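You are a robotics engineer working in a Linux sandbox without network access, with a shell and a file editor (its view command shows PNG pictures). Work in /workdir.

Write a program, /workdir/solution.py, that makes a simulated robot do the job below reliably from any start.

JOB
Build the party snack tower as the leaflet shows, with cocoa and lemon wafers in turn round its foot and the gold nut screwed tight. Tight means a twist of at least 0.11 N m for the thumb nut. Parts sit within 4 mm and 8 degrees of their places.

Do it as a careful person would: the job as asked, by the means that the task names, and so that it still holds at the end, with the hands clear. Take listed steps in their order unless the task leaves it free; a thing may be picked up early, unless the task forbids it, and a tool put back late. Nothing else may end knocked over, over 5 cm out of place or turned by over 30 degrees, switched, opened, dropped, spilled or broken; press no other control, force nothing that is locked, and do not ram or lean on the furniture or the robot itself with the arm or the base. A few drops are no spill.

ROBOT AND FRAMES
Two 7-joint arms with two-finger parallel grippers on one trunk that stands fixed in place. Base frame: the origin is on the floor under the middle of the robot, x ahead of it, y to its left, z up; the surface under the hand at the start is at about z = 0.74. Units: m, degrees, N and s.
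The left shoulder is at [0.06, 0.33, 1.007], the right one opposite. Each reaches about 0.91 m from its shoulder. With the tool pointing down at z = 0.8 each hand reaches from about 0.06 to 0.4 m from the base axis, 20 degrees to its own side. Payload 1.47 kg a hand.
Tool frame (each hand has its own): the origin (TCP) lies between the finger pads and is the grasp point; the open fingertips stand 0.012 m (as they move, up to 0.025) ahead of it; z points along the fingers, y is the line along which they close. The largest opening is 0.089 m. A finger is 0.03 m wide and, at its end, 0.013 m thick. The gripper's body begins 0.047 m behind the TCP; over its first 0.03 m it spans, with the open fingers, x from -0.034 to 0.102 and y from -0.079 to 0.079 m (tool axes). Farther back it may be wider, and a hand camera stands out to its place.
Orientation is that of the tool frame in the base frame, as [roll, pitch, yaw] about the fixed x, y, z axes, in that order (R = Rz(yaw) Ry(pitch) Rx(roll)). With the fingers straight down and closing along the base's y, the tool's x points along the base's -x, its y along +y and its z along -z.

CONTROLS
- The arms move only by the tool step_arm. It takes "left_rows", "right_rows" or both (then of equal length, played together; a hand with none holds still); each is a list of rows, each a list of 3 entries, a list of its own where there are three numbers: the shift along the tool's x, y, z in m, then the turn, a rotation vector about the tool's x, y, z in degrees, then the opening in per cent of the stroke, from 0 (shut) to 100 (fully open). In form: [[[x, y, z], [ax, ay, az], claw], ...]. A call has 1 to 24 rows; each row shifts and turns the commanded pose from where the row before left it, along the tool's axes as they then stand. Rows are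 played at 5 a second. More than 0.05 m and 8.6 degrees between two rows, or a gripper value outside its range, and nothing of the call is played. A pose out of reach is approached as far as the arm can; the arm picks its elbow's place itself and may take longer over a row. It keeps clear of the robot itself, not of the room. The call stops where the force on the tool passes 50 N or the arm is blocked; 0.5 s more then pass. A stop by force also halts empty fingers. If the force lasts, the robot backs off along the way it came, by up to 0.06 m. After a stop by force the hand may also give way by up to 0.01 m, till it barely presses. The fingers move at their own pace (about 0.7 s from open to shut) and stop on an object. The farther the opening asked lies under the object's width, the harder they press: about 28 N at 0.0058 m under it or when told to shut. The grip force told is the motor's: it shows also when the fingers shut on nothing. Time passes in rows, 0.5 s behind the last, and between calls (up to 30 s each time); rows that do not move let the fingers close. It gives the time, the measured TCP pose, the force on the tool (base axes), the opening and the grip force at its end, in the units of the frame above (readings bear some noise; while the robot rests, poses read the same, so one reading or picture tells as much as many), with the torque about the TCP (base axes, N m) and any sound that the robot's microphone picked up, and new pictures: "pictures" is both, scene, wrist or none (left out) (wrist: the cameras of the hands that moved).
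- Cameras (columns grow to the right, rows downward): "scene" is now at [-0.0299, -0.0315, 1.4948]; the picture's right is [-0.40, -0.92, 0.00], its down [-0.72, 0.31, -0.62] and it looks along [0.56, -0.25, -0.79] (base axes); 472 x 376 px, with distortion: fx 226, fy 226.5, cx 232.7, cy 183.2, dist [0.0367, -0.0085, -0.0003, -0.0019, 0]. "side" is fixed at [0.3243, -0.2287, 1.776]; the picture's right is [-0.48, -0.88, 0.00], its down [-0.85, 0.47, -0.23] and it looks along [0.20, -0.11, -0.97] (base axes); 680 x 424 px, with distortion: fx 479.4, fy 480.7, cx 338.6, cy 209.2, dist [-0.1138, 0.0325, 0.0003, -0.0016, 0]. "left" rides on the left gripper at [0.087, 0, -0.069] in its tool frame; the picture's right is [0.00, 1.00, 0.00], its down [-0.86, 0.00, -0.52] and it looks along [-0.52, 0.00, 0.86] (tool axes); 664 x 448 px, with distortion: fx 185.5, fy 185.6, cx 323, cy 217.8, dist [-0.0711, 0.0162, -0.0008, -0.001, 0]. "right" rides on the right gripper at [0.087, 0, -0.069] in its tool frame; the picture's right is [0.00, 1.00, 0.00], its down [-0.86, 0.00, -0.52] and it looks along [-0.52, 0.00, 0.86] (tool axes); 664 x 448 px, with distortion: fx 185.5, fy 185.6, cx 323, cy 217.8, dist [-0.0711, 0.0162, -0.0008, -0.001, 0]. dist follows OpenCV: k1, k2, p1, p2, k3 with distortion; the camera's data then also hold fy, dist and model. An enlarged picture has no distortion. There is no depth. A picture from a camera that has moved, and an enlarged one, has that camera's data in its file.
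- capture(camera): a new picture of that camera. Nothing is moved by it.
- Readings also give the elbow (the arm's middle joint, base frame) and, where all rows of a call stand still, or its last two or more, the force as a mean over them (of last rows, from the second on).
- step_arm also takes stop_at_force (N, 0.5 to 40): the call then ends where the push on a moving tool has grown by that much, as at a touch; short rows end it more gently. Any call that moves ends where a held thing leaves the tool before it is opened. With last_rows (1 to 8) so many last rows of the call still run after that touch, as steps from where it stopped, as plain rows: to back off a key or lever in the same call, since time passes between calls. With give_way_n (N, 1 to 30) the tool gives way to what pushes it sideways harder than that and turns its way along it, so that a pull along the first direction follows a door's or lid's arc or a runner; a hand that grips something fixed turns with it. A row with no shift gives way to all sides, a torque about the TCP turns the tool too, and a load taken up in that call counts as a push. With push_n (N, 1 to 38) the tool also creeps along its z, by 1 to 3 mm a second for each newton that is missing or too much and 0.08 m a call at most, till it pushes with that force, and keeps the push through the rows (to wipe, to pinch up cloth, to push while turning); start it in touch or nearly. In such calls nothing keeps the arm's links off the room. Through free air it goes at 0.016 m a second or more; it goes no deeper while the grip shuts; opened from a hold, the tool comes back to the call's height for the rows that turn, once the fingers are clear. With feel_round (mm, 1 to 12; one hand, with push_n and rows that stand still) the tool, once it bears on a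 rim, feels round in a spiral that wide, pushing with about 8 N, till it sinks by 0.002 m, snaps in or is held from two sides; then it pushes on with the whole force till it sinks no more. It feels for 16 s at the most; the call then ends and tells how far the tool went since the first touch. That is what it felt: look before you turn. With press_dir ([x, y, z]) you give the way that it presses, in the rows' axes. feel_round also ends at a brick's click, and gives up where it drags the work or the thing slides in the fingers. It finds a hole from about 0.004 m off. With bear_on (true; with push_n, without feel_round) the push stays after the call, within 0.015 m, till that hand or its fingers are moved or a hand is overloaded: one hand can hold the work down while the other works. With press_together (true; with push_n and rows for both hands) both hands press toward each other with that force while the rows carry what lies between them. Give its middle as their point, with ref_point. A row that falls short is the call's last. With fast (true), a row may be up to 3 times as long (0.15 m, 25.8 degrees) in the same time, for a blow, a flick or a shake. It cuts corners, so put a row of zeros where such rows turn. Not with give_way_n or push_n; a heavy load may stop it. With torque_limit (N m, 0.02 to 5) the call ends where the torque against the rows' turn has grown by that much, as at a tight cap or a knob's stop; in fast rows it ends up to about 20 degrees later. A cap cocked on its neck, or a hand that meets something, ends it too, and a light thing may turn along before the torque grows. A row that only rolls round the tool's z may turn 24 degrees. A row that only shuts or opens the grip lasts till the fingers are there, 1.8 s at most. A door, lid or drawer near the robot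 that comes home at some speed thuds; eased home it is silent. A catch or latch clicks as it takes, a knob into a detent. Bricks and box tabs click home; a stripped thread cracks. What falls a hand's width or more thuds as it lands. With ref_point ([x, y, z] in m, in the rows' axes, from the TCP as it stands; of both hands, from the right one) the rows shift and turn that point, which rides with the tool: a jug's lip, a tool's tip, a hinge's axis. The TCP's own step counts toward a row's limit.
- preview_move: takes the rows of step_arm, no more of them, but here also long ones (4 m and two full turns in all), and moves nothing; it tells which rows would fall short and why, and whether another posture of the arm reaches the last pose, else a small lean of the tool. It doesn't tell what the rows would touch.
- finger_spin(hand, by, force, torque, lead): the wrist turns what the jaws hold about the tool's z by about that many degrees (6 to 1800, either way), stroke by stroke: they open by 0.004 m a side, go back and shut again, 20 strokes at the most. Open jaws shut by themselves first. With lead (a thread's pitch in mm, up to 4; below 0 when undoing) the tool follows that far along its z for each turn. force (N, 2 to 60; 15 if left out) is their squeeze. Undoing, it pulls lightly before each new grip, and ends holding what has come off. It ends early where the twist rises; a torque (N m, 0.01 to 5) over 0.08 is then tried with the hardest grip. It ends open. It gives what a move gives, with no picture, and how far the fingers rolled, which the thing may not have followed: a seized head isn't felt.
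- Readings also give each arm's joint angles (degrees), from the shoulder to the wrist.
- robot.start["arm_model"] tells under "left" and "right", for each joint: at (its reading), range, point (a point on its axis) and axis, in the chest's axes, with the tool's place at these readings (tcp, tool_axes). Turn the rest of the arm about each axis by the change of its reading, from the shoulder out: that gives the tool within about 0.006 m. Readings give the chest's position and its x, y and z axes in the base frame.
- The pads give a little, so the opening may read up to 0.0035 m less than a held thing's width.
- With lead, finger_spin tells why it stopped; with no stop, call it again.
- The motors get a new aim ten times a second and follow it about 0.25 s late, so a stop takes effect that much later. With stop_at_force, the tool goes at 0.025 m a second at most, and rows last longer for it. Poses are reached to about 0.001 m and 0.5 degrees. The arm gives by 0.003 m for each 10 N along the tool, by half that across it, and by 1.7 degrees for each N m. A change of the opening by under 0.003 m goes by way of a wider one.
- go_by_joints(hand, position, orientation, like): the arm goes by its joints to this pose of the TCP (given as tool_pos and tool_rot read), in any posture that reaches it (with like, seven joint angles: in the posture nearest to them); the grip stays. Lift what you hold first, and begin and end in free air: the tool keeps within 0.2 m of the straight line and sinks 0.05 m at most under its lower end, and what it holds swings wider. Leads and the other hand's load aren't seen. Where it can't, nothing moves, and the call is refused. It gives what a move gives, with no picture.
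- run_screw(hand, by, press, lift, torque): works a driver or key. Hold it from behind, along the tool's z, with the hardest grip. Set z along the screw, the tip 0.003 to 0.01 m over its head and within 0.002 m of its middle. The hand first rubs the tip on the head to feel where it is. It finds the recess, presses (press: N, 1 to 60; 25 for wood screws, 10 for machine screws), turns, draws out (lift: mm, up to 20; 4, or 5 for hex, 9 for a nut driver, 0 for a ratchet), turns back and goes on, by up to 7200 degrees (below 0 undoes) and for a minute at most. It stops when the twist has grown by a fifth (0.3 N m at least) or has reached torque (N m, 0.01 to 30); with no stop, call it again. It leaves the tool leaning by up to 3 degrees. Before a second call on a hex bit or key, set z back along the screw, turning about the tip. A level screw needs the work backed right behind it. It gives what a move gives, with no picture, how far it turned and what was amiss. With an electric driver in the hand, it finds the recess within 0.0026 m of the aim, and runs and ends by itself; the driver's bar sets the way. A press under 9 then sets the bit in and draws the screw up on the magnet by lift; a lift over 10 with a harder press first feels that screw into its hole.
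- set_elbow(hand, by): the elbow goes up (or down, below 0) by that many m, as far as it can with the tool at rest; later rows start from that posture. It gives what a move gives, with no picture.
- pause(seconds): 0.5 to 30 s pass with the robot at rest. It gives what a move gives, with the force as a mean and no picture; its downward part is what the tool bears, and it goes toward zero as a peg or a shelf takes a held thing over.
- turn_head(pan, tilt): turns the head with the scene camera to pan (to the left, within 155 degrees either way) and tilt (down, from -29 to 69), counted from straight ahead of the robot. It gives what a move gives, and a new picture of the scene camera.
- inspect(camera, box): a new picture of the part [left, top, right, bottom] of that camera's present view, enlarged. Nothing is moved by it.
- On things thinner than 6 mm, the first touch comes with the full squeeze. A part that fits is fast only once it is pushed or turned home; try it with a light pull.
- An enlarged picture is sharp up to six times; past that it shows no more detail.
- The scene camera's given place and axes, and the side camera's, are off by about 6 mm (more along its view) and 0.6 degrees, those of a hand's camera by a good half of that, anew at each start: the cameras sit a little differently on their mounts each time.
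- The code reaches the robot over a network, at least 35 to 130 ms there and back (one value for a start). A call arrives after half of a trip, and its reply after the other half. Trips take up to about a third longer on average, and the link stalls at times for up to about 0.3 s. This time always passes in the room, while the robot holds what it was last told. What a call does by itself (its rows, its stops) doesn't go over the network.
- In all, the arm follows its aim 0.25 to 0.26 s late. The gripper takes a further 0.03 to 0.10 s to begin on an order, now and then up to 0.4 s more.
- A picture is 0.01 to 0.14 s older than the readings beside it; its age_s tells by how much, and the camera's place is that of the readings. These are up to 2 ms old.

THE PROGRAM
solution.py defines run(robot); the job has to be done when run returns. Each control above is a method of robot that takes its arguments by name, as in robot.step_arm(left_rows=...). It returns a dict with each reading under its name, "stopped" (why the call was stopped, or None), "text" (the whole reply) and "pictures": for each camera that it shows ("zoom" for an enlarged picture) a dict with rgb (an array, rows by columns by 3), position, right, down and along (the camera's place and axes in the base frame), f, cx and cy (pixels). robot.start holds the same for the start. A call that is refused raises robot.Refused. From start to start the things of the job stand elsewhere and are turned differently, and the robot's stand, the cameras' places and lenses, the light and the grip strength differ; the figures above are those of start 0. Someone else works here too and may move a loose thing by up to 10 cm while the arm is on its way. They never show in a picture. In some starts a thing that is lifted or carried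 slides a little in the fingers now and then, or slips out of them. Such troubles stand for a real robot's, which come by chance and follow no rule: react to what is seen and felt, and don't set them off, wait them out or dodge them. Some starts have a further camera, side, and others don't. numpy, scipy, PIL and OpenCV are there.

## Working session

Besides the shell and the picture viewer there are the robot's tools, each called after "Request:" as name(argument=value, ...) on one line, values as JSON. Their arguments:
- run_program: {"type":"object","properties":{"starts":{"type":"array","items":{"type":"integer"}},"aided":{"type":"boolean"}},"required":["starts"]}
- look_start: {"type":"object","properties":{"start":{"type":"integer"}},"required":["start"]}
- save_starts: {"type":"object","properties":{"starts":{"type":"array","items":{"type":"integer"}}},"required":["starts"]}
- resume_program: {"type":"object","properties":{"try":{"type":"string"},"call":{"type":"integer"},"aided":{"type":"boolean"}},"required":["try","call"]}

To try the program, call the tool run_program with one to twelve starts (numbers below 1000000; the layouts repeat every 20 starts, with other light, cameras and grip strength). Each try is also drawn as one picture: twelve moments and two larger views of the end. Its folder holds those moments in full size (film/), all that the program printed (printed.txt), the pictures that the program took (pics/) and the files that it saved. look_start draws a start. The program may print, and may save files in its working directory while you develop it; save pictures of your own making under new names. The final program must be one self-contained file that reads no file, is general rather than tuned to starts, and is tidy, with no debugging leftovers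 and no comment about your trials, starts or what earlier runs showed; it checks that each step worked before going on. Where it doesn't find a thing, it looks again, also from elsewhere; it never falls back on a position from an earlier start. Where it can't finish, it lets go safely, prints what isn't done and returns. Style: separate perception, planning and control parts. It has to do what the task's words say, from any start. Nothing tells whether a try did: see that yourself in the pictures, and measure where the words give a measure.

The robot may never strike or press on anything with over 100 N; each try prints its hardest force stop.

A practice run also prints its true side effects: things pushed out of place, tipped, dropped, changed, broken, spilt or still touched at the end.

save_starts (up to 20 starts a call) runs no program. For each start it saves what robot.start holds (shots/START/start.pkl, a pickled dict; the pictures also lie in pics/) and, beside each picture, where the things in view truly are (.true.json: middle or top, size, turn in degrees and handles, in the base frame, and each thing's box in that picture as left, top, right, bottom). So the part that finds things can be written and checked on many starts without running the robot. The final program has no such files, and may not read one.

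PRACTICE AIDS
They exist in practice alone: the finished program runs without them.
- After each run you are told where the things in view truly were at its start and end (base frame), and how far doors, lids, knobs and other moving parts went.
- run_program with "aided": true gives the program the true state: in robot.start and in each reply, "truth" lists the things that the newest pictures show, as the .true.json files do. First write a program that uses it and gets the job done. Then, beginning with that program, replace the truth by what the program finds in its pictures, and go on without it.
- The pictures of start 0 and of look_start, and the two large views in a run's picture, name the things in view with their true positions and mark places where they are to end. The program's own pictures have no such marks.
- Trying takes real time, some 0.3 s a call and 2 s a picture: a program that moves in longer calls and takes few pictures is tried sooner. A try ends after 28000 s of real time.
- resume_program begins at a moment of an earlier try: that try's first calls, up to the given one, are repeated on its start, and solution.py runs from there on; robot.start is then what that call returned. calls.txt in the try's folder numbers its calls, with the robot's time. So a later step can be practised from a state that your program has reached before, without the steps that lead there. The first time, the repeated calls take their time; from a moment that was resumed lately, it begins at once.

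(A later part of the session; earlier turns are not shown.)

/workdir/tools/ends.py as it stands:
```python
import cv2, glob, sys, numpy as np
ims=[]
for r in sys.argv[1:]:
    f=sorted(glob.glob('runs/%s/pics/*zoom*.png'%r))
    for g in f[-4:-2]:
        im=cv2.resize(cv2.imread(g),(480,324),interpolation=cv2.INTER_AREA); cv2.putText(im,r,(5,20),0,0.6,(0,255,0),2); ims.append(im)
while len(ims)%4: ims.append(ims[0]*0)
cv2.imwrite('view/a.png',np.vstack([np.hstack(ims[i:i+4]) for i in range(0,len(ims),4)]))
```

```bash
cd /workdir; tail -n 3 runs/037_start100/calls.txt | cut -c1-200; grep -n "finger_spin" runs/037_start100/calls.txt | cut -c1-160; grep -n "def leaflet_steps" -A22 src/b_shapes.py; grep -n "def twist" -A8 src/e_control.py
cat > /tmp/m.py <<'E'
import numpy as np
# start: base x y yaw | post x y | wafers (c,l,c,l,c,l) x y yaw | tier x y yaw | rolls x y | collar x y   (mm)
T={100:"502 -237 -88|503 -237|448 -240 -88 474 -192 -148 527 -189 152 477 -286 -28 531 -284 32 557 -236 92|502 -237 152|525 -273 545 -236 480 -202 522 -200 483 -275 461 -239|502 -238",
101:"373 -203 -89|373 -203|400 -155 151 345 -156 32 319 -203 -89 347 -250 151 401 -250 31 428 -201 -89|373 -203 30|331 -204 395 -239 415 -203 352 -167 394 -167 352 -239|372 -201",
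102:"444 -145 -90|444 -145|390 -144 -91 499 -145 90 471 -98 150 417 -98 -150 471 -192 30 417 -192 150|444 -144 -151|486 -144 464 -181 424 -108 402 -143 423 -180 465 -109|444 -144",
103:"365 -209 3|365 -209|320 -240 123 367 -262 -177 413 -234 -117 317 -184 63 362 -156 -177 411 -179 123|365 -208 63|363 -167 368 -249 327 -190 402 -227 401 -185 331 -232|365 -209",
104:"393 -196 -90|393 -196|366 -243 150 338 -196 -89 366 -148 30 420 -149 -30 447 -196 90 419 -243 30|393 -196 -31|413 -232 435 -196 352 -196 373 -159 372 -232 415 -160|392 -196",
105:"394 -144 -90|394 -144|340 -143 -90 368 -97 -150 420 -192 30 366 -191 149 421 -99 -30 448 -145 -90|394 -144 -30|414 -107 436 -144 353 -144 374 -107 415 -180 373 -181|393 -144",
106:"519 -244 -87|520 -244|550 -290 34 495 -293 154 543 -197 153 574 -241 93 465 -248 93 489 -200 34|519 -244 153|561 -242 496 -209 537 -207 543 -279 478 -247 501 -282|519 -245",
107:"394 -194 -90|394 -195|421 -148 -30 367 -242 150 340 -194 -90 449 -195 90 421 -242 -150 367 -148 -150|395 -194 150|373 -158 352 -194 373 -230 416 -230 436 -195 415 -159|394 -194",
108:"357 -186 -174|357 -186|313 -218 126 307 -164 67 406 -209 66 362 -240 -174 350 -132 -174 401 -154 -54|357 -186 -114|390 -161 318 -169 362 -227 352 -144 395 -202 323 -211|358 -186",
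109:"356 -133 -94|356 -133|325 -178 -34 386 -88 146 332 -84 -154 380 -182 26 410 -137 87 302 -130 87|356 -134 147|379 -99 314 -131 374 -171 333 -168 398 -135 337 -96|356 -133",
110:"464 -149 -95|464 -149|434 -194 -35 495 -104 145 440 -100 -154 488 -198 25 518 -154 -95 410 -145 85|464 -149 -155|488 -115 481 -186 422 -145 446 -111 439 -183 505 -153|464 -149",
111:"511 -157 -90|511 -157|539 -110 150 566 -156 -90 539 -204 30 483 -204 -31 458 -156 -90 484 -110 30|511 -157 -150|469 -157 532 -121 489 -193 553 -157 532 -193 490 -121|510 -157"}
for k,s in T.items():
    b,p,w,t,r,c=[np.array(x.split(),float) for x in s.split('|')]; w=w.reshape(6,3); r=r.reshape(6,2)
    ring=lambda R:b[:2]+R*np.c_[np.cos(np.radians(b[2]+30+60*np.arange(6))),np.sin(np.radians(b[2]+30+60*np.arange(6)))]
    dw=np.linalg.norm(w[:,None,:2]-ring(54.3),axis=2); dr=np.linalg.norm(r[:,None]-ring(42),axis=2); iw=dw.argmin(1)
    alt=len(set(iw))==6 and len(set(iw[::2]%2))==1
    ang=np.abs((np.r_[w[:,2],t[2]]-b[2]+30)%60-30).max()
    print(k,'alternating',alt,'rolls distinct',len(set(dr.argmin(1)))==6,'max mm: wafer %.1f roll %.1f post/tier/collar %.1f'%(dw.min(1).max(),dr.min(1).max(),max(np.linalg.norm(x[:2]-b[:2]) for x in (p,t,c))),'max turn %.0f'%ang)
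E
python3 /tmp/m.py
```

```text
541 1060.0 s go_by_joints
542 1061.0 s pause
543 1061.0 s inspect
303:303 568.7 s finger_spin
305:305 611.3 s finger_spin
307:307 667.0 s finger_spin
272:def leaflet_steps():
273-    """The leaflet's steps in their order; the slots of one step may be filled in any order."""
274-    tier = shift(0, 0, 0.012 + POST_SHOULDER)
275-    return [[Slot(POST, shift(0, 0, 0.012), 0.04, 0.022, 0.01)],
276-            [Slot(wafer, pose, 0.04, 0.022, 0.01, on_post=False) for wafer, pose in zip((COCOA, LEMON) * 3, POCKETS)],
277-            [Slot(LARGE_COLLAR, shift(0, 0, 0.012), 0.083, 0.022, 0.012, on_post=False)],
278-            [Slot(TIER, tier, 0.052, 0.023, 0.01)],
279-            [Slot(NUT, shift(0, 0, 0.173), 0.03, 0.012, 0.0098)],
280-            [Slot(ROLL, tier @ hole, 0.03, 0.0125, 0.006) for hole in HOLES],
281-            [Slot(SMALL_COLLAR, tier @ shift(0, 0, 0.005), 0.063, 0.0125, 0.004)],
282-            [Slot(STAR, shift(0, 0, 0.1917), 0.035, 0.0163, 0.004)]]
113:    def twist(self):
114-        """The torque with which the fingers turn what they hold clockwise, seen from above."""
115-        self.call("pause", seconds=0.5)
116-        return self.reading("ft_torque")[2]
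117-
118-    def set_fingers(self, width):
119-        if width != self.width:
120-            self.width = width
121-            self.play([self.aim])
100 alternating True rolls distinct True max mm: wafer 1.3 roll 1.2 post/tier/collar 1.0 max turn 0
101 alternating True rolls distinct True max mm: wafer 1.3 roll 1.0 post/tier/collar 2.2 max turn 1
102 alternating True rolls distinct True max mm: wafer 1.0 roll 2.0 post/tier/collar 1.0 max turn 1
103 alternating True rolls distinct True max mm: wafer 1.5 roll 2.1 post/tier/collar 1.0 max turn 0
104 alternating True rolls distinct True max mm: wafer 1.2 roll 1.2 post/tier/collar 1.0 max turn 1
105 alternating True rolls distinct True max mm: wafer 2.0 roll 1.2 post/tier/collar 1.0 max turn 1
106 alternating True rolls distinct True max mm: wafer 1.6 roll 1.2 post/tier/collar 1.0 max turn 1
107 alternating True rolls distinct True max mm: wafer 1.2 roll 1.4 post/tier/collar 1.0 max turn 0
108 alternating True rolls distinct True max mm: wafer 1.3 roll 1.1 post/tier/collar 1.0 max turn 1
109 alternating True rolls distinct True max mm: wafer 0.8 roll 1.0 post/tier/collar 1.0 max turn 1
110 alternating True rolls distinct True max mm: wafer 1.3 roll 1.3 post/tier/collar 0.0 max turn 1
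111 alternating True rolls distinct True max mm: wafer 1.6 roll 1.1 post/tier/collar 1.0 max turn 1
```

```bash
cd /workdir; cat src/a_geometry.py | head -60; echo ...; cat src/e_control.py; grep -n -i -E "debug|trial |start [0-9]|earlier|todo|xxx|print\(|\.png|import " solution.py
```

```text
"""Builds the party snack tower with a two-armed robot.

The file has five parts: geometry and part models, perception, planning, control and the job itself.
Poses are 4 x 4 matrices in the robot's base frame; lengths are in metres and angles in degrees.
"""
import collections
import contextlib
import functools
import itertools

import cv2
import numpy as np
from scipy.optimize import least_squares
from scipy.spatial.transform import Rotation
from scipy.stats import qmc

# ======================================================================================================
# Geometry
# ======================================================================================================

X, Y, Z = np.eye(3)


def unit(vectors):
    return vectors / np.maximum(np.linalg.norm(vectors, axis=-1, keepdims=True), 1e-12)


def shift(x=0.0, y=0.0, z=0.0):
    pose = np.eye(4)
    pose[:3, 3] = x, y, z
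    return pose


def turn(axis, degrees=1.0):
    pose = np.eye(4)
    pose[:3, :3] = Rotation.from_rotvec(np.radians(degrees) * np.asarray(axis, float)).as_matrix()
    return pose


def pose_of(position, axes):
    """The pose at a position whose axes are nearest to the given columns."""
    pose = shift(*position)
    pose[:3, :3] = Rotation.from_matrix(axes).as_matrix()
    return pose


def inverse(pose):
    return np.linalg.inv(pose)


def raised(pose, height):
    return shift(0, 0, height) @ pose


def carry(pose, points):
    """Maps points by one pose or by a stack of poses."""
    return points @ np.swapaxes(pose[..., :3, :3], -1, -2) + pose[..., None, :3, 3]


def twists(steps):
...


# ======================================================================================================
# Control
# ======================================================================================================

class Arm:
    """One arm with its gripper and its camera."""
    STROKE = 0.0888

    def __init__(self, robot, side):
        self.robot, self.side, self.readings = robot, side, dict(robot.start)
        self.kinematics, self.camera = Kinematics(robot.start, side), Camera()
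        self.lens = robot.start["pictures"][side]
        self.mount = inverse(self.pose) @ camera_pose(self.lens)
        self.aim, self.width, self.load = self.pose, self.STROKE, None

    def call(self, control, **arguments):
        try:
            reply = getattr(self.robot, control)(**arguments)
        except self.robot.Refused as refusal:
            self.aim = self.pose
            raise Mishap(f"{control} was refused: {refusal}") from refusal
        self.readings.update(reply)
        return reply

    def reading(self, name):
        return self.readings[f"{self.side}_{name}"]

    @property
    def pose(self):
        return pose_of(self.reading("tool_pos"),
                       Rotation.from_euler("xyz", self.reading("tool_rot"), degrees=True).as_matrix())

    def holds(self, width):
        return max(0.0012, width - 0.006) < self.reading("opening") < width + 0.006

    def check_load(self):
        if self.load is not None and self.reading("opening") < max(0.0012, self.load.grip.width / 2):
            name, self.load = self.load.shape.name, None
            raise Mishap(f"the {name} has slipped out of the fingers")

    def play(self, path, **options):
        """Plays one row for each pose of the path; tells whether the arm went all the way."""
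        for first in range(0, len(path), 24):
            rows = []
            for pose in path[first:first + 24]:
                rows.append([(inverse(self.aim) @ pose)[:3, 3].tolist(), rotation_between(self.aim, pose).tolist(),
                             float(np.clip(100 * self.width / self.STROKE, 0, 100))])
                self.aim = pose
            stopped = self.call("step_arm", **{f"{self.side}_rows": rows}, pictures="none", **options)["stopped"]
            if stopped or "push_n" in options or distance(self.aim, self.pose) > 0.006:
                self.aim = self.pose
            self.check_load()
            if stopped:
                return False
        return True

    def glide(self, goal, stride=0.012, **options):
        """Goes along a straight line; tells whether the arm got there."""
        count = int(max(distance(self.aim, goal) / stride, np.linalg.norm(rotation_between(self.aim, goal)) / 4)) + 1
        return self.play([blend(self.aim, goal, (k + 1) / count) for k in range(count)], **options)

    def feel_to(self, goal, force=6, stride=0.005):
        """Goes slowly along a straight line and stops at a touch; tells whether the arm got there."""
        return self.glide(goal, stride, stop_at_force=force)

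    def rest(self):
        """Lets the arm come to rest, and counts the next move from where it then is."""
        self.call("pause", seconds=0.5)
        self.aim = self.pose
        self.check_load()

    def settle(self, goal):
        """Takes out what is left of the tool's error at a goal close by."""
        for _ in range(2):
            self.rest()
            if np.linalg.norm((self.aim - goal)[:2, 3]) < 0.0008:
                break
            self.glide(goal, 0.002)

    def swing(self, goal, splits=2):
        """Goes by the joints; a way that is refused as a whole is gone in halves."""
        joints = self.kinematics.solve(goal[None])[0]
        angles = Rotation.from_matrix(goal[:3, :3]).as_euler("xyz", degrees=True)
        try:
            stopped = self.call("go_by_joints", hand=self.side, position=goal[:3, 3].tolist(),
                                orientation=angles.tolist(), like=np.degrees(joints[0]).tolist())["stopped"]
        except Mishap:
            if not splits:
                raise
            middle = self.kinematics.forward((self.kinematics.solve(self.pose[None])[0] + joints) / 2)[0][0]
            self.swing(middle, splits - 1)
            self.swing(goal, splits - 1)
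            return
        self.aim = self.pose if stopped else goal
        self.check_load()
        if stopped:
            raise Mishap(f"the arm stopped on its way: {stopped}")

    def spin(self, degrees, opening):
        """Spins what the fingers hold down a thread, and leaves them open; tells whether the twist rose."""
        stopped = self.call("finger_spin", hand=self.side, by=degrees, lead=THREAD_PITCH, torque=0.07)["stopped"]
        self.aim, self.width = self.pose, opening
        return bool(stopped)

    def unwind(self, goal):
        """Rolls the hand back towards the middle of the wrist's range, on the axis of a goal close by."""
        roll = (self.reading("joint angles")[6] + 30) * np.sign(self.kinematics.axes[6] @ self.kinematics.tool[:3, 2])
        start = goal @ turn(Z, heading(inverse(goal) @ self.aim))
        self.play([start @ turn(Z, -angle) for angle in np.linspace(0, roll, 2 + int(abs(roll) / 8))])

    def twist(self):
        """The torque with which the fingers turn what they hold clockwise, seen from above."""
        self.call("pause", seconds=0.5)
        return self.reading("ft_torque")[2]

    def set_fingers(self, width):
        if width != self.width:
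            self.width = width
            self.play([self.aim])

    def let_go(self):
        grip, self.load = self.load.grip, None
        self.set_fingers(grip.loose)
        if grip.retreat:
            self.feel_to(self.aim @ shift(0, 0, -grip.retreat))

    def look(self, points):
        """A view, enlarged as far as it still holds the points."""
        self.rest()
        size = np.array(self.lens["rgb"].shape[1::-1])
        local = carry(inverse(self.pose @ self.mount), points)
        pixels = self.lens["f"] * local[:, :2] / np.maximum(local[:, 2:], 0.02) + [self.lens["cx"], self.lens["cy"]]
        low, high = pixels.min(0).clip(0, size), pixels.max(0).clip(0, size)
        half = size * np.clip(((high - low + 20) / size).max(), 0.42, 0.7) / 2
        middle = ((low + high) / 2).clip(half, size - half)
        box = [int(value) for value in np.r_[middle - half, middle + half]]
        picture = self.call("inspect", camera=self.side, box=box)["pictures"]["zoom"]
        return View(picture, self.camera, Part(hand_model(round(1000 * self.reading("opening")))[0], self.pose))
6:import collections
7:import contextlib
8:import functools
9:import itertools
11:import cv2
12:import numpy as np
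13:from scipy.optimize import least_squares
14:from scipy.spatial.transform import Rotation
15:from scipy.stats import qmc
866:def read_print(part, views, others):
974:        trial = Part(part.shape, part.pose)
979:            score, trial = polish((score, trial), near, others)
1077:                read_print(part, views, self.parts())
2028:                print(f"Mishap: {mishap}.")
2053:        print("Not done: " + ", ".join(undone) + "." if undone else "The tower is built and its nut is tight.")
2062:        print(f"Giving up: {mishap}.")
2066:        print(f"The hand could not be taken clear: {mishap}.")
```

```bash
cd /workdir; cat > /tmp/u.py <<'E'
import ast,re,collections
src=open('solution.py').read(); t=ast.parse(src)
names=collections.Counter(re.findall(r'[A-Za-z_][A-Za-z_0-9]*',src))
for n in ast.walk(t):
    if isinstance(n,(ast.FunctionDef,ast.ClassDef)) and names[n.name]<2 and not n.name.startswith('__'): print('unused def',n.name)
    if isinstance(n,ast.Name) and isinstance(n.ctx,ast.Store) and names[n.id]<2: print('unused name',n.id,n.lineno)
    if isinstance(n,ast.Attribute) and isinstance(n.ctx,ast.Store) and names[n.attr]<2: print('unused attr',n.attr,n.lineno)
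    if isinstance(n,ast.FunctionDef):
        used={x.id for x in ast.walk(n) if isinstance(x,ast.Name) and isinstance(x.ctx,ast.Load)}
        for a in n.args.args:
            if a.arg not in used and a.arg!='self': print('unused arg',n.name,a.arg)
        for x in ast.walk(n):
            if isinstance(x,ast.Name) and isinstance(x.ctx,ast.Store) and x.id not in used and x.id!='_': print('unused local',n.name,x.id)
E
python3 /tmp/u.py; grep -n "^ *#" solution.py | grep -v "====" | cut -c1-150
```

```text
unused local space_votes total
unused local space_votes total
18:# Geometry
112:# Models of the parts and of the hand
302:# Points at which the print on a wrapper is pale, and darker when the part is turned end for end.
394:# Perception
397:# Colours as log(red / green), log(blue / green) and log(green), each less that of the table's wood.
413:# How far a fit may shift (m) and turn (radians) a part from where it was expected.
424:# Parts that the fingers do not square up, and how they may sit in them.
428:# Agreement above which a fit is beyond doubt, shows a new part, confirms a known one, and below which that is gone.
1132:# Planning
1497:# Control
1637:# The job
1642:# Places to look from, counted from the base: the usual ones, then others for what those do not show.
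1646:# Shifts along the tool's x and y with which a part that does not go in is tried again; x is the less sure.
1648:# The twist in N m to which the nut is tightened, with a good margin over what the job asks.
1673:    # ---- Moving and looking ----
1787:    # ---- Handling ----
2007:    # ---- The whole job ----
```

Request:
run_program(starts=[112,113,114,115,116,117,118,119,132,134,136,138])

```text
start 112: the program ran to its end; ended at 1215 s after 600 calls; force stops 0; side effects: none; picture: runs/038_start112/film.png
truly, at the start (base frame, m): tower base middle [0.445, -0.145, 0.757], turned -90.0 degrees; six-sided post middle [0.64, -0.385, 0.831], turned -90.0 degrees; cocoa wafer middle [0.36, -0.415, 0.786], turned -108.0 degrees; lemon wafer middle [0.491, -0.298, 0.786], turned 147.0 degrees; cocoa wafer middle [0.571, -0.54, 0.786], turned -74.0 degrees; lemon wafer middle [0.455, -0.447, 0.786], turned -67.0 degrees; cocoa wafer middle [0.369, -0.495, 0.786], turned 74.0 degrees; lemon wafer middle [0.747, -0.46, 0.786], turned 134.0 degrees; upper tier middle [0.612, -0.288, 0.753], turned -89.0 degrees; mint roll middle [0.531, -0.384, 0.775], turned -78.0 degrees; mint roll middle [0.616, -0.53, 0.775], turned 140.0 degrees; mint roll middle [0.441, -0.262, 0.775], turned -97.0 degrees; mint roll middle [0.419, -0.368, 0.775], turned 148.0 degrees; mint roll middle [0.418, -0.313, 0.775], turned 37.0 degrees; mint roll middle [0.538, -0.429, 0.775], turned -12.0 degrees; large gold collar middle [0.435, 0.056, 0.757], turned -85.0 degrees
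truly, at the end (base frame, m): tower base middle [0.444, -0.144, 0.757], turned -90.0 degrees; six-sided post middle [0.444, -0.144, 0.838], turned -90.0 degrees; cocoa wafer middle [0.471, -0.098, 0.798], turned 150.0 degrees; lemon wafer middle [0.499, -0.144, 0.798], turned -90.0 degrees; cocoa wafer middle [0.39, -0.145, 0.798], turned -90.0 degrees; lemon wafer middle [0.418, -0.097, 0.798], turned 30.0 degrees; cocoa wafer middle [0.472, -0.192, 0.798], turned -150.0 degrees; lemon wafer middle [0.417, -0.192, 0.798], turned 149.0 degrees; upper tier middle [0.444, -0.144, 0.9], turned -31.0 degrees; mint roll middle [0.402, -0.144, 0.927], turned -88.0 degrees; mint roll middle [0.486, -0.144, 0.927], turned 123.0 degrees; mint roll middle [0.423, -0.18, 0.927], turned 83.0 degrees; mint roll middle [0.465, -0.107, 0.927], turned 30.0 degrees; mint roll middle [0.424, -0.108, 0.927], turned 91.0 degrees; mint roll middle [0.464, -0.18, 0.927], turned 14.0 degrees; large gold collar middle [0.445, -0.144, 0.769], turned -58.0 degrees
Mishap: the mint roll has slipped out of the fingers.
The tower is built and its nut is tight.

start 113: the program ran to its end; ended at 1226 s after 617 calls; force stops 0; side effects: none; picture: runs/038_start113/film.png
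truly, at the start (base frame, m): tower base middle [0.329, -0.146, 0.757], turned -87.0 degrees; six-sided post middle [0.54, -0.385, 0.831], turned -90.0 degrees; cocoa wafer middle [0.456, -0.47, 0.786], turned 157.0 degrees; lemon wafer middle [0.634, -0.465, 0.786], turned -67.0 degrees; cocoa wafer middle [0.251, -0.29, 0.786], turned 5.0 degrees; lemon wafer middle [0.388, -0.277, 0.786], turned -82.0 degrees; cocoa wafer middle [0.308, -0.295, 0.786], turned 79.0 degrees; lemon wafer middle [0.3, -0.403, 0.786], turned -96.0 degrees; upper tier middle [0.5, -0.258, 0.753], turned -88.0 degrees; mint roll middle [0.442, -0.383, 0.775], turned -175.0 degrees; mint roll middle [0.585, -0.393, 0.775], turned -37.0 degrees; mint roll middle [0.391, -0.405, 0.775], turned 119.0 degrees; mint roll middle [0.479, -0.563, 0.775], turned 10.0 degrees; mint roll middle [0.344, -0.384, 0.775], turned 94.0 degrees; mint roll middle [0.245, -0.414, 0.775], turned 112.0 degrees; large gold collar middle [0.304, 0.074, 0.757], turned -4.0 degrees
truly, at the end (base frame, m): tower base middle [0.329, -0.146, 0.757], turned -87.0 degrees; six-sided post middle [0.329, -0.146, 0.838], turned -87.0 degrees; cocoa wafer middle [0.354, -0.099, 0.798], turned -27.0 degrees; lemon wafer middle [0.383, -0.143, 0.798], turned 93.0 degrees; cocoa wafer middle [0.275, -0.148, 0.798], turned -88.0 degrees; lemon wafer middle [0.299, -0.1, 0.798], turned 33.0 degrees; cocoa wafer middle [0.358, -0.192, 0.798], turned 33.0 degrees; lemon wafer middle [0.304, -0.194, 0.798], turned 153.0 degrees; upper tier middle [0.329, -0.146, 0.9], turned -148.0 degrees; mint roll middle [0.348, -0.109, 0.927], turned -144.0 degrees; mint roll middle [0.306, -0.11, 0.927], turned 86.0 degrees; mint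 roll middle [0.371, -0.144, 0.927], turned 139.0 degrees; mint roll middle [0.287, -0.148, 0.927], turned 12.0 degrees; mint roll middle [0.31, -0.183, 0.927], turned 156.0 degrees; mint roll middle [0.351, -0.181, 0.927], turned -64.0 degrees; large gold collar middle [0.327, -0.146, 0.769], turned -124.0 degrees
The tower is built and its nut is tight.

start 114: the program ran to its end; ended at 1166 s after 572 calls; force stops 0; side effects: none; picture: runs/038_start114/film.png
truly, at the start (base frame, m): tower base middle [0.395, -0.145, 0.757], turned -90.0 degrees; six-sided post middle [0.59, -0.385, 0.831], turned -90.0 degrees; cocoa wafer middle [0.365, -0.273, 0.786], turned -24.0 degrees; lemon wafer middle [0.418, -0.346, 0.786], turned 33.0 degrees; cocoa wafer middle [0.274, -0.172, 0.786], turned 95.0 degrees; lemon wafer middle [0.513, -0.559, 0.786], turned -74.0 degrees; cocoa wafer middle [0.452, -0.419, 0.786], turned -121.0 degrees; lemon wafer middle [0.444, -0.496, 0.786], turned -121.0 degrees; upper tier middle [0.578, -0.235, 0.753], turned -94.0 degrees; mint roll middle [0.466, -0.269, 0.775], turned -65.0 degrees; mint roll middle [0.271, -0.014, 0.775], turned -165.0 degrees; mint roll middle [0.543, -0.363, 0.775], turned 147.0 degrees; mint roll middle [0.369, -0.36, 0.775], turned 95.0 degrees; mint roll middle [0.517, -0.426, 0.775], turned -59.0 degrees; mint roll middle [0.587, -0.52, 0.775], turned -35.0 degrees; large gold collar middle [0.388, 0.047, 0.757], turned -98.0 degrees
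truly, at the end (base frame, m): tower base middle [0.395, -0.145, 0.757], turned -90.0 degrees; six-sided post middle [0.395, -0.145, 0.838], turned -30.0 degrees; cocoa wafer middle [0.341, -0.144, 0.798], turned 90.0 degrees; lemon wafer middle [0.45, -0.144, 0.798], turned 90.0 degrees; cocoa wafer middle [0.422, -0.193, 0.798], turned 30.0 degrees; lemon wafer middle [0.368, -0.192, 0.798], turned 150.0 degrees; cocoa wafer middle [0.423, -0.098, 0.798], turned 151.0 degrees; lemon wafer middle [0.369, -0.098, 0.798], turned 30.0 degrees; upper tier middle [0.395, -0.145, 0.9], turned -30.0 degrees; mint roll middle [0.417, -0.109, 0.927], turned 84.0 degrees; mint roll middle [0.437, -0.145, 0.927], turned -166.0 degrees; mint roll middle [0.354, -0.145, 0.927], turned -33.0 degrees; mint roll middle [0.416, -0.182, 0.927], turned -53.0 degrees; mint roll middle [0.374, -0.181, 0.927], turned -28.0 degrees; mint roll middle [0.375, -0.108, 0.927], turned 176.0 degrees; large gold collar middle [0.395, -0.145, 0.769], turned 137.0 degrees
The tower is built and its nut is tight.

start 115: the program ran to its end; ended at 1191 s after 590 calls; force stops 0; side effects: none; picture: runs/038_start115/film.png
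truly, at the start (base frame, m): tower base middle [0.329, -0.15, 0.757], turned -176.0 degrees; six-sided post middle [0.54, -0.385, 0.831], turned -90.0 degrees; cocoa wafer middle [0.461, -0.472, 0.786], turned -96.0 degrees; lemon wafer middle [0.295, -0.395, 0.786], turned 18.0 degrees; cocoa wafer middle [0.385, -0.384, 0.786], turned 21.0 degrees; lemon wafer middle [0.425, -0.534, 0.786], turned 107.0 degrees; cocoa wafer middle [0.268, -0.518, 0.786], turned -141.0 degrees; lemon wafer middle [0.27, -0.28, 0.786], turned 160.0 degrees; upper tier middle [0.535, -0.255, 0.753], turned -90.0 degrees; mint roll middle [0.36, -0.453, 0.775], turned -21.0 degrees; mint roll middle [0.484, -0.607, 0.775], turned -47.0 degrees; mint roll middle [0.392, -0.332, 0.775], turned -20.0 degrees; mint roll middle [0.577, -0.355, 0.775], turned 165.0 degrees; mint roll middle [0.311, -0.337, 0.775], turned -148.0 degrees; mint roll middle [0.495, -0.146, 0.775], turned 126.0 degrees; large gold collar middle [0.309, 0.06, 0.757], turned -63.0 degrees
truly, at the end (base frame, m): tower base middle [0.328, -0.15, 0.757], turned -176.0 degrees; six-sided post middle [0.328, -0.15, 0.838], turned -56.0 degrees; cocoa wafer middle [0.283, -0.18, 0.798], turned -56.0 degrees; lemon wafer middle [0.331, -0.204, 0.798], turned 4.0 degrees; cocoa wafer middle [0.325, -0.095, 0.798], turned -176.0 degrees; lemon wafer middle [0.373, -0.119, 0.798], turned -56.0 degrees; cocoa wafer middle [0.377, -0.174, 0.798], turned 64.0 degrees; lemon wafer middle [0.279, -0.126, 0.798], turned -115.0 degrees; upper tier middle [0.328, -0.15, 0.9], turned 124.0 degrees; mint roll middle [0.366, -0.168, 0.927], turned 132.0 degrees; mint roll middle [0.294, -0.173, 0.927], turned 153.0 degrees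; mint roll middle [0.291, -0.131, 0.927], turned 104.0 degrees; mint roll middle [0.325, -0.108, 0.927], turned 13.0 degrees; mint roll middle [0.331, -0.191, 0.927], turned -26.0 degrees; mint roll middle [0.363, -0.127, 0.927], turned -95.0 degrees; large gold collar middle [0.328, -0.15, 0.769], turned -154.0 degrees
The tower is built and its nut is tight.

start 116: the program ran to its end; ended at 1163 s after 574 calls; force stops 0; side effects: none; picture: runs/038_start116/film.png
truly, at the start (base frame, m): tower base middle [0.34, -0.163, 0.757], turned -93.0 degrees; six-sided post middle [0.54, -0.385, 0.831], turned -90.0 degrees; cocoa wafer middle [0.304, -0.508, 0.786], turned -9.0 degrees; lemon wafer middle [0.407, -0.495, 0.786], turned 115.0 degrees; cocoa wafer middle [0.384, -0.358, 0.786], turned 83.0 degrees; lemon wafer middle [0.237, -0.325, 0.786], turned 92.0 degrees; cocoa wafer middle [0.273, -0.452, 0.786], turned -142.0 degrees; lemon wafer middle [0.396, -0.415, 0.786], turned -97.0 degrees; upper tier middle [0.533, -0.248, 0.753], turned -85.0 degrees; mint roll middle [0.466, -0.584, 0.775], turned -78.0 degrees; mint roll middle [0.463, -0.432, 0.775], turned -93.0 degrees; mint roll middle [0.302, -0.339, 0.775], turned -171.0 degrees; mint roll middle [0.533, -0.513, 0.775], turned 93.0 degrees; mint roll middle [0.648, -0.449, 0.775], turned -89.0 degrees; mint roll middle [0.478, -0.055, 0.775], turned -34.0 degrees; large gold collar middle [0.334, 0.046, 0.757], turned -91.0 degrees
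truly, at the end (base frame, m): tower base middle [0.338, -0.164, 0.757], turned -93.0 degrees; six-sided post middle [0.339, -0.163, 0.838], turned 27.0 degrees; cocoa wafer middle [0.393, -0.167, 0.798], turned -93.0 degrees; lemon wafer middle [0.362, -0.211, 0.798], turned -153.0 degrees; cocoa wafer middle [0.31, -0.208, 0.798], turned 147.0 degrees; lemon wafer middle [0.284, -0.16, 0.798], turned -93.0 degrees; cocoa wafer middle [0.314, -0.116, 0.798], turned 27.0 degrees; lemon wafer middle [0.369, -0.118, 0.798], turned 147.0 degrees; upper tier middle [0.339, -0.164, 0.9], turned -94.0 degrees; mint roll middle [0.362, -0.129, 0.927], turned -22.0 degrees; mint roll middle [0.297, -0.161, 0.927], turned -128.0 degrees; mint roll middle [0.32, -0.127, 0.927], turned -145.0 degrees; mint roll middle [0.315, -0.199, 0.927], turned 75.0 degrees; mint roll middle [0.38, -0.166, 0.927], turned 166.0 degrees; mint roll middle [0.357, -0.201, 0.927], turned 51.0 degrees; large gold collar middle [0.338, -0.164, 0.769], turned -7.0 degrees
The tower is built and its nut is tight.

start 117: the program ran to its end; ended at 1193 s after 582 calls; force stops 0; side effects: none; picture: runs/038_start117/film.png
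truly, at the start (base frame, m): tower base middle [0.389, -0.232, 0.757], turned -89.0 degrees; six-sided post middle [0.59, -0.435, 0.831], turned -90.0 degrees; cocoa wafer middle [0.485, -0.438, 0.786], turned -170.0 degrees; lemon wafer middle [0.621, -0.134, 0.786], turned 44.0 degrees; cocoa wafer middle [0.38, -0.454, 0.786], turned -110.0 degrees; lemon wafer middle [0.384, -0.398, 0.786], turned -162.0 degrees; cocoa wafer middle [0.597, -0.66, 0.786], turned 121.0 degrees; lemon wafer middle [0.509, -0.597, 0.786], turned -173.0 degrees; upper tier middle [0.585, -0.305, 0.753], turned -90.0 degrees; mint roll middle [0.289, -0.419, 0.775], turned 59.0 degrees; mint roll middle [0.393, -0.35, 0.775], turned 68.0 degrees; mint roll middle [0.315, -0.467, 0.775], turned -137.0 degrees; mint roll middle [0.316, -0.532, 0.775], turned 48.0 degrees; mint roll middle [0.593, -0.201, 0.775], turned 129.0 degrees; mint roll middle [0.473, -0.387, 0.775], turned 155.0 degrees; large gold collar middle [0.381, 0.024, 0.757], turned -90.0 degrees
truly, at the end (base frame, m): tower base middle [0.388, -0.231, 0.757], turned -89.0 degrees; six-sided post middle [0.388, -0.231, 0.838], turned -29.0 degrees; cocoa wafer middle [0.334, -0.232, 0.798], turned -89.0 degrees; lemon wafer middle [0.442, -0.23, 0.798], turned -89.0 degrees; cocoa wafer middle [0.414, -0.183, 0.798], turned 151.0 degrees; lemon wafer middle [0.361, -0.279, 0.798], turned -29.0 degrees; cocoa wafer middle [0.416, -0.278, 0.798], turned -149.0 degrees; lemon wafer middle [0.361, -0.185, 0.798], turned 32.0 degrees; upper tier middle [0.388, -0.232, 0.9], turned -149.0 degrees; mint roll middle [0.366, -0.196, 0.927], turned -33.0 degrees; mint roll middle [0.43, -0.231, 0.927], turned -82.0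 degrees; mint roll middle [0.408, -0.196, 0.927], turned -1.0 degrees; mint roll middle [0.368, -0.269, 0.927], turned 109.0 degrees; mint roll middle [0.346, -0.232, 0.927], turned 67.0 degrees; mint roll middle [0.41, -0.268, 0.927], turned 79.0 degrees; large gold collar middle [0.387, -0.231, 0.769], turned -62.0 degrees
The tower is built and its nut is tight.

start 118: the program ran to its end; ended at 1179 s after 598 calls; force stops 0; side effects: none; picture: runs/038_start118/film.png
truly, at the start (base frame, m): tower base middle [0.41, -0.215, 0.757], turned -98.0 degrees; six-sided post middle [0.59, -0.435, 0.831], turned -90.0 degrees; cocoa wafer middle [0.416, -0.458, 0.786], turned 78.0 degrees; lemon wafer middle [0.399, -0.37, 0.786], turned 89.0 degrees; cocoa wafer middle [0.468, -0.526, 0.786], turned -124.0 degrees; lemon wafer middle [0.312, -0.404, 0.786], turned -173.0 degrees; cocoa wafer middle [0.282, -0.355, 0.786], turned -103.0 degrees; lemon wafer middle [0.457, -0.591, 0.786], turned 36.0 degrees; upper tier middle [0.585, -0.305, 0.753], turned -90.0 degrees; mint roll middle [0.569, -0.119, 0.775], turned 16.0 degrees; mint roll middle [0.496, -0.429, 0.775], turned 173.0 degrees; mint roll middle [0.374, -0.493, 0.775], turned -103.0 degrees; mint roll middle [0.521, -0.59, 0.775], turned 69.0 degrees; mint roll middle [0.477, -0.355, 0.775], turned -106.0 degrees; mint roll middle [0.515, -0.533, 0.775], turned -178.0 degrees; large gold collar middle [0.392, 0.009, 0.757], turned -9.0 degrees
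truly, at the end (base frame, m): tower base middle [0.408, -0.216, 0.757], turned -99.0 degrees; six-sided post middle [0.408, -0.216, 0.838], turned 82.0 degrees; cocoa wafer middle [0.462, -0.224, 0.798], turned 81.0 degrees; lemon wafer middle [0.428, -0.266, 0.798], turned 21.0 degrees; cocoa wafer middle [0.374, -0.258, 0.798], turned -39.0 degrees; lemon wafer middle [0.442, -0.173, 0.798], turned -39.0 degrees; cocoa wafer middle [0.388, -0.165, 0.798], turned 21.0 degrees; lemon wafer middle [0.354, -0.208, 0.798], turned -98.0 degrees; upper tier middle [0.408, -0.216, 0.9], turned -38.0 degrees; mint roll middle [0.383, -0.249, 0.927], turned -112.0 degrees; mint roll middle [0.434, -0.183, 0.927], turned -144.0 degrees; mint roll middle [0.45, -0.222, 0.927], turned -143.0 degrees; mint roll middle [0.393, -0.177, 0.927], turned -30.0 degrees; mint roll middle [0.367, -0.21, 0.927], turned -176.0 degrees; mint roll middle [0.423, -0.255, 0.927], turned 79.0 degrees; large gold collar middle [0.407, -0.216, 0.769], turned 67.0 degrees
The tower is built and its nut is tight.

start 119: the program ran to its end; ended at 1182 s after 566 calls; force stops 0; side effects: none; picture: runs/038_start119/film.png
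truly, at the start (base frame, m): tower base middle [0.428, -0.155, 0.757], turned -98.0 degrees; six-sided post middle [0.64, -0.385, 0.831], turned -90.0 degrees; cocoa wafer middle [0.435, -0.509, 0.786], turned -138.0 degrees; lemon wafer middle [0.623, -0.084, 0.786], turned 151.0 degrees; cocoa wafer middle [0.443, -0.344, 0.786], turned -170.0 degrees; lemon wafer middle [0.491, -0.536, 0.786], turned -93.0 degrees; cocoa wafer middle [0.463, -0.434, 0.786], turned -75.0 degrees; lemon wafer middle [0.549, -0.455, 0.786], turned -47.0 degrees; upper tier middle [0.644, -0.265, 0.753], turned -92.0 degrees; mint roll middle [0.441, -0.286, 0.775], turned -13.0 degrees; mint roll middle [0.365, -0.468, 0.775], turned -143.0 degrees; mint roll middle [0.693, -0.445, 0.775], turned -153.0 degrees; mint roll middle [0.688, -0.073, 0.775], turned -52.0 degrees; mint roll middle [0.72, -0.534, 0.775], turned 114.0 degrees; mint roll middle [0.382, -0.289, 0.775], turned -118.0 degrees; large gold collar middle [0.435, 0.051, 0.757], turned -83.0 degrees
truly, at the end (base frame, m): tower base middle [0.426, -0.155, 0.757], turned -98.0 degrees; six-sided post middle [0.426, -0.156, 0.838], turned 82.0 degrees; cocoa wafer middle [0.392, -0.198, 0.798], turned 142.0 degrees; lemon wafer middle [0.372, -0.148, 0.798], turned -98.0 degrees; cocoa wafer middle [0.48, -0.163, 0.798], turned 82.0 degrees; lemon wafer middle [0.46, -0.112, 0.798], turned -38.0 degrees; cocoa wafer middle [0.406, -0.106, 0.798], turned -158.0 degrees; lemon wafer middle [0.446, -0.206, 0.798], turned -158.0 degrees; upper tier middle [0.426, -0.156, 0.9], turned 142.0 degrees; mint roll middle [0.452, -0.123, 0.927], turned -21.0 degrees; mint roll middle [0.4, -0.189, 0.927], turned 60.0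 degrees; mint roll middle [0.442, -0.195, 0.927], turned -88.0 degrees; mint roll middle [0.41, -0.117, 0.927], turned 60.0 degrees; mint roll middle [0.384, -0.151, 0.927], turned 151.0 degrees; mint roll middle [0.468, -0.162, 0.927], turned -156.0 degrees; large gold collar middle [0.426, -0.155, 0.769], turned -5.0 degrees
The tower is built and its nut is tight.

start 132: the program ran to its end; ended at 1250 s after 622 calls; force stops 0; side effects: none; picture: runs/038_start132/film.png
truly, at the start (base frame, m): tower base middle [0.445, -0.145, 0.757], turned -90.0 degrees; six-sided post middle [0.64, -0.385, 0.831], turned -90.0 degrees; cocoa wafer middle [0.36, -0.415, 0.786], turned -108.0 degrees; lemon wafer middle [0.491, -0.298, 0.786], turned 147.0 degrees; cocoa wafer middle [0.571, -0.54, 0.786], turned -74.0 degrees; lemon wafer middle [0.455, -0.447, 0.786], turned -67.0 degrees; cocoa wafer middle [0.368, -0.495, 0.786], turned 74.0 degrees; lemon wafer middle [0.746, -0.461, 0.786], turned 134.0 degrees; upper tier middle [0.612, -0.288, 0.753], turned -89.0 degrees; mint roll middle [0.531, -0.384, 0.775], turned -78.0 degrees; mint roll middle [0.615, -0.53, 0.775], turned 140.0 degrees; mint roll middle [0.441, -0.262, 0.775], turned -97.0 degrees; mint roll middle [0.419, -0.368, 0.775], turned 148.0 degrees; mint roll middle [0.418, -0.313, 0.775], turned 37.0 degrees; mint roll middle [0.538, -0.429, 0.775], turned -12.0 degrees; large gold collar middle [0.435, 0.056, 0.757], turned -85.0 degrees
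truly, at the end (base frame, m): tower base middle [0.444, -0.146, 0.757], turned -90.0 degrees; six-sided post middle [0.444, -0.146, 0.838], turned 88.0 degrees; cocoa wafer middle [0.416, -0.099, 0.798], turned -150.0 degrees; lemon wafer middle [0.472, -0.098, 0.798], turned -30.0 degrees; cocoa wafer middle [0.417, -0.193, 0.798], turned -30.0 degrees; lemon wafer middle [0.39, -0.146, 0.798], turned 90.0 degrees; cocoa wafer middle [0.499, -0.146, 0.798], turned -90.0 degrees; lemon wafer middle [0.47, -0.192, 0.798], turned -150.0 degrees; upper tier middle [0.444, -0.145, 0.9], turned 88.0 degrees; mint roll middle [0.424, -0.108, 0.927], turned -52.0 degrees; mint roll middle [0.402, -0.144, 0.927], turned 137.0 degrees; mint roll middle [0.464, -0.182, 0.927], turned -92.0 degrees; mint roll middle [0.486, -0.147, 0.927], turned -63.0 degrees; mint roll middle [0.421, -0.181, 0.927], turned 29.0 degrees; mint roll middle [0.466, -0.111, 0.927], turned 41.0 degrees; large gold collar middle [0.444, -0.145, 0.769], turned 1.0 degrees
The tower is built and its nut is tight.

start 134: the program ran to its end; ended at 1184 s after 572 calls; force stops 0; side effects: none; picture: runs/038_start134/film.png
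truly, at the start (base frame, m): tower base middle [0.395, -0.145, 0.757], turned -90.0 degrees; six-sided post middle [0.59, -0.385, 0.831], turned -90.0 degrees; cocoa wafer middle [0.365, -0.273, 0.786], turned -24.0 degrees; lemon wafer middle [0.418, -0.346, 0.786], turned 33.0 degrees; cocoa wafer middle [0.274, -0.172, 0.786], turned 95.0 degrees; lemon wafer middle [0.513, -0.559, 0.786], turned -74.0 degrees; cocoa wafer middle [0.452, -0.419, 0.786], turned -121.0 degrees; lemon wafer middle [0.444, -0.496, 0.786], turned -121.0 degrees; upper tier middle [0.578, -0.235, 0.753], turned -94.0 degrees; mint roll middle [0.466, -0.269, 0.775], turned -65.0 degrees; mint roll middle [0.271, -0.014, 0.775], turned -165.0 degrees; mint roll middle [0.543, -0.363, 0.775], turned 147.0 degrees; mint roll middle [0.369, -0.36, 0.775], turned 95.0 degrees; mint roll middle [0.517, -0.426, 0.775], turned -59.0 degrees; mint roll middle [0.587, -0.52, 0.775], turned -35.0 degrees; large gold collar middle [0.388, 0.047, 0.757], turned -98.0 degrees
truly, at the end (base frame, m): tower base middle [0.394, -0.144, 0.757], turned -90.0 degrees; six-sided post middle [0.394, -0.144, 0.838], turned -30.0 degrees; cocoa wafer middle [0.339, -0.144, 0.798], turned 90.0 degrees; lemon wafer middle [0.367, -0.19, 0.798], turned -30.0 degrees; cocoa wafer middle [0.421, -0.191, 0.798], turned 30.0 degrees; lemon wafer middle [0.367, -0.097, 0.798], turned 30.0 degrees; cocoa wafer middle [0.421, -0.098, 0.798], turned 150.0 degrees; lemon wafer middle [0.448, -0.143, 0.798], turned -90.0 degrees; upper tier middle [0.394, -0.144, 0.9], turned 91.0 degrees; mint roll middle [0.414, -0.107, 0.927], turned 85.0 degrees; mint roll middle [0.436, -0.143, 0.927], turned 136.0 degrees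; mint roll middle [0.372, -0.107, 0.927], turned 26.0 degrees; mint roll middle [0.351, -0.145, 0.927], turned -158.0 degrees; mint roll middle [0.373, -0.18, 0.927], turned -27.0 degrees; mint roll middle [0.415, -0.179, 0.927], turned 25.0 degrees; large gold collar middle [0.394, -0.144, 0.769], turned 138.0 degrees
The tower is built and its nut is tight.

start 136: the program ran to its end; ended at 1101 s after 544 calls; force stops 0; side effects: none; picture: runs/038_start136/film.png
truly, at the start (base frame, m): tower base middle [0.34, -0.163, 0.757], turned -93.0 degrees; six-sided post middle [0.54, -0.385, 0.831], turned -90.0 degrees; cocoa wafer middle [0.304, -0.508, 0.786], turned -9.0 degrees; lemon wafer middle [0.407, -0.495, 0.786], turned 115.0 degrees; cocoa wafer middle [0.383, -0.358, 0.786], turned 83.0 degrees; lemon wafer middle [0.237, -0.325, 0.786], turned 92.0 degrees; cocoa wafer middle [0.273, -0.452, 0.786], turned -142.0 degrees; lemon wafer middle [0.396, -0.415, 0.786], turned -97.0 degrees; upper tier middle [0.533, -0.248, 0.753], turned -85.0 degrees; mint roll middle [0.466, -0.584, 0.775], turned -78.0 degrees; mint roll middle [0.462, -0.432, 0.775], turned -93.0 degrees; mint roll middle [0.302, -0.339, 0.775], turned -171.0 degrees; mint roll middle [0.533, -0.513, 0.775], turned 93.0 degrees; mint roll middle [0.647, -0.449, 0.775], turned -89.0 degrees; mint roll middle [0.478, -0.055, 0.775], turned -35.0 degrees; large gold collar middle [0.334, 0.046, 0.757], turned -91.0 degrees
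truly, at the end (base frame, m): tower base middle [0.338, -0.163, 0.757], turned -93.0 degrees; six-sided post middle [0.338, -0.164, 0.838], turned 27.0 degrees; cocoa wafer middle [0.314, -0.115, 0.798], turned -153.0 degrees; lemon wafer middle [0.363, -0.212, 0.798], turned -153.0 degrees; cocoa wafer middle [0.309, -0.209, 0.798], turned 146.0 degrees; lemon wafer middle [0.368, -0.118, 0.798], turned 147.0 degrees; cocoa wafer middle [0.393, -0.167, 0.798], turned -93.0 degrees; lemon wafer middle [0.284, -0.16, 0.798], turned -93.0 degrees; upper tier middle [0.338, -0.164, 0.9], turned -33.0 degrees; mint roll middle [0.38, -0.166, 0.927], turned 69.0 degrees; mint roll middle [0.296, -0.162, 0.927], turned 69.0 degrees; mint roll middle [0.361, -0.129, 0.927], turned -51.0 degrees; mint roll middle [0.356, -0.201, 0.927], turned -180.0 degrees; mint roll middle [0.319, -0.126, 0.927], turned 103.0 degrees; mint roll middle [0.316, -0.199, 0.927], turned -157.0 degrees; large gold collar middle [0.338, -0.162, 0.769], turned -158.0 degrees
The tower is built and its nut is tight.

start 138: the program ran to its end; ended at 1150 s after 569 calls; force stops 0; side effects: none; picture: runs/038_start138/film.png
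truly, at the start (base frame, m): tower base middle [0.41, -0.215, 0.757], turned -98.0 degrees; six-sided post middle [0.59, -0.435, 0.831], turned -90.0 degrees; cocoa wafer middle [0.416, -0.458, 0.786], turned 78.0 degrees; lemon wafer middle [0.399, -0.37, 0.786], turned 89.0 degrees; cocoa wafer middle [0.468, -0.526, 0.786], turned -124.0 degrees; lemon wafer middle [0.312, -0.404, 0.786], turned -173.0 degrees; cocoa wafer middle [0.282, -0.355, 0.786], turned -103.0 degrees; lemon wafer middle [0.457, -0.591, 0.786], turned 36.0 degrees; upper tier middle [0.585, -0.305, 0.753], turned -90.0 degrees; mint roll middle [0.569, -0.118, 0.775], turned 16.0 degrees; mint roll middle [0.496, -0.428, 0.775], turned 173.0 degrees; mint roll middle [0.374, -0.493, 0.775], turned -103.0 degrees; mint roll middle [0.521, -0.59, 0.775], turned 69.0 degrees; mint roll middle [0.477, -0.355, 0.775], turned -106.0 degrees; mint roll middle [0.516, -0.533, 0.775], turned -178.0 degrees; large gold collar middle [0.392, 0.009, 0.757], turned -9.0 degrees
truly, at the end (base frame, m): tower base middle [0.408, -0.216, 0.757], turned -98.0 degrees; six-sided post middle [0.408, -0.216, 0.838], turned -39.0 degrees; cocoa wafer middle [0.462, -0.223, 0.798], turned 82.0 degrees; lemon wafer middle [0.428, -0.266, 0.798], turned 22.0 degrees; cocoa wafer middle [0.374, -0.258, 0.798], turned -38.0 degrees; lemon wafer middle [0.442, -0.172, 0.798], turned -38.0 degrees; cocoa wafer middle [0.388, -0.165, 0.798], turned 22.0 degrees; lemon wafer middle [0.355, -0.208, 0.798], turned -98.0 degrees; upper tier middle [0.408, -0.215, 0.9], turned 142.0 degrees; mint roll middle [0.449, -0.222, 0.927], turned 159.0 degrees; mint roll middle [0.433, -0.183, 0.927], turned 60.0 degrees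; mint roll middle [0.392, -0.177, 0.927], turned 118.0 degrees; mint roll middle [0.424, -0.255, 0.927], turned -74.0 degrees; mint roll middle [0.367, -0.21, 0.927], turned -176.0 degrees; mint roll middle [0.382, -0.249, 0.927], turned 52.0 degrees; large gold collar middle [0.409, -0.215, 0.769], turned -79.0 degrees
The tower is built and its nut is tight.
```

```bash
cd /workdir; export OMP_NUM_THREADS=1; python3 tools/ends.py $(cd runs; ls -d 038_*); cat > /tmp/T.txt <<'E'
T={112:"444 -144 -90|444 -144|471 -98 150 499 -144 -90 390 -145 -90 418 -97 30 472 -192 -150 417 -192 149|444 -144 -31|402 -144 486 -144 423 -180 465 -107 424 -108 464 -180|445 -144",
113:"329 -146 -87|329 -146|354 -99 -27 383 -143 93 275 -148 -88 299 -100 33 358 -192 33 304 -194 153|329 -146 -148|348 -109 306 -110 371 -144 287 -148 310 -183 351 -181|327 -146",
114:"395 -145 -90|395 -145|341 -144 90 450 -144 90 422 -193 30 368 -192 150 423 -98 151 369 -98 30|395 -145 -30|417 -109 437 -145 354 -145 416 -182 374 -181 375 -108|395 -145",
115:"328 -150 -176|328 -150|283 -180 -56 331 -204 4 325 -95 -176 373 -119 -56 377 -174 64 279 -126 -115|328 -150 124|366 -168 294 -173 291 -131 325 -108 331 -191 363 -127|328 -150",
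116:"338 -164 -93|339 -163|393 -167 -93 362 -211 -153 310 -208 147 284 -160 -93 314 -116 27 369 -118 147|339 -164 -94|362 -129 297 -161 320 -127 315 -199 380 -166 357 -201|338 -164",
117:"388 -231 -89|388 -231|334 -232 -89 442 -230 -89 414 -183 151 361 -279 -29 416 -278 -149 361 -185 32|388 -232 -149|366 -196 430 -231 408 -196 368 -269 346 -232 410 -268|387 -231",
118:"408 -216 -99|408 -216|462 -224 81 428 -266 21 374 -258 -39 442 -173 -39 388 -165 21 354 -208 -98|408 -216 -38|383 -249 434 -183 450 -222 393 -177 367 -210 423 -255|407 -216",
119:"426 -155 -98|426 -156|392 -198 142 372 -148 -98 480 -163 82 460 -112 -38 406 -106 -158 446 -206 -158|426 -156 142|452 -123 400 -189 442 -195 410 -117 384 -151 468 -162|426 -155",
132:"444 -146 -90|444 -146|416 -99 -150 472 -98 -30 417 -193 -30 390 -146 90 499 -146 -90 470 -192 -150|444 -145 88|424 -108 402 -144 464 -182 486 -147 421 -181 466 -111|444 -145",
134:"394 -144 -90|394 -144|339 -144 90 367 -190 -30 421 -191 30 367 -97 30 421 -98 150 448 -143 -90|394 -144 91|414 -107 436 -143 372 -107 351 -145 373 -180 415 -179|394 -144",
136:"338 -163 -93|338 -164|314 -115 -153 363 -212 -153 309 -209 146 368 -118 147 393 -167 -93 284 -160 -93|338 -164 -33|380 -166 296 -162 361 -129 356 -201 319 -126 316 -199|338 -162",
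138:"408 -216 -98|408 -216|462 -223 82 428 -266 22 374 -258 -38 442 -172 -38 388 -165 22 355 -208 -98|408 -215 142|449 -222 433 -183 392 -177 424 -255 367 -210 382 -249|409 -215"}
E
(echo "import numpy as np"; cat /tmp/T.txt; sed -n '/^for k,s/,$p' /tmp/m.py) > /tmp/m2.py; python3 /tmp/m2.py; cmp solution.py runs/038_start112/solution.py && cmp solution.py runs/037_start100/solution.py && echo "solution.py is the tested file"
```

```text
112 alternating True rolls distinct True max mm: wafer 1.3 roll 1.1 post/tier/collar 1.0 max turn 1
113 alternating True rolls distinct True max mm: wafer 1.4 roll 0.9 post/tier/collar 2.0 max turn 1
114 alternating True rolls distinct True max mm: wafer 1.2 roll 1.2 post/tier/collar 0.0 max turn 1
115 alternating True rolls distinct True max mm: wafer 1.1 roll 1.0 post/tier/collar 0.0 max turn 1
116 alternating True rolls distinct True max mm: wafer 2.2 roll 1.2 post/tier/collar 1.4 max turn 1
117 alternating True rolls distinct True max mm: wafer 1.1 roll 1.8 post/tier/collar 1.0 max turn 1
118 alternating True rolls distinct True max mm: wafer 0.9 roll 1.5 post/tier/collar 1.0 max turn 1
119 alternating True rolls distinct True max mm: wafer 1.4 roll 1.9 post/tier/collar 1.0 max turn 0
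132 alternating True rolls distinct True max mm: wafer 1.5 roll 2.4 post/tier/collar 1.0 max turn 2
134 alternating True rolls distinct True max mm: wafer 1.0 roll 1.4 post/tier/collar 0.0 max turn 1
136 alternating True rolls distinct True max mm: wafer 1.4 roll 1.2 post/tier/collar 1.0 max turn 1
138 alternating True rolls distinct True max mm: wafer 1.3 roll 0.9 post/tier/collar 1.4 max turn 0
solution.py is the tested file
```

View /workdir/view/a.png

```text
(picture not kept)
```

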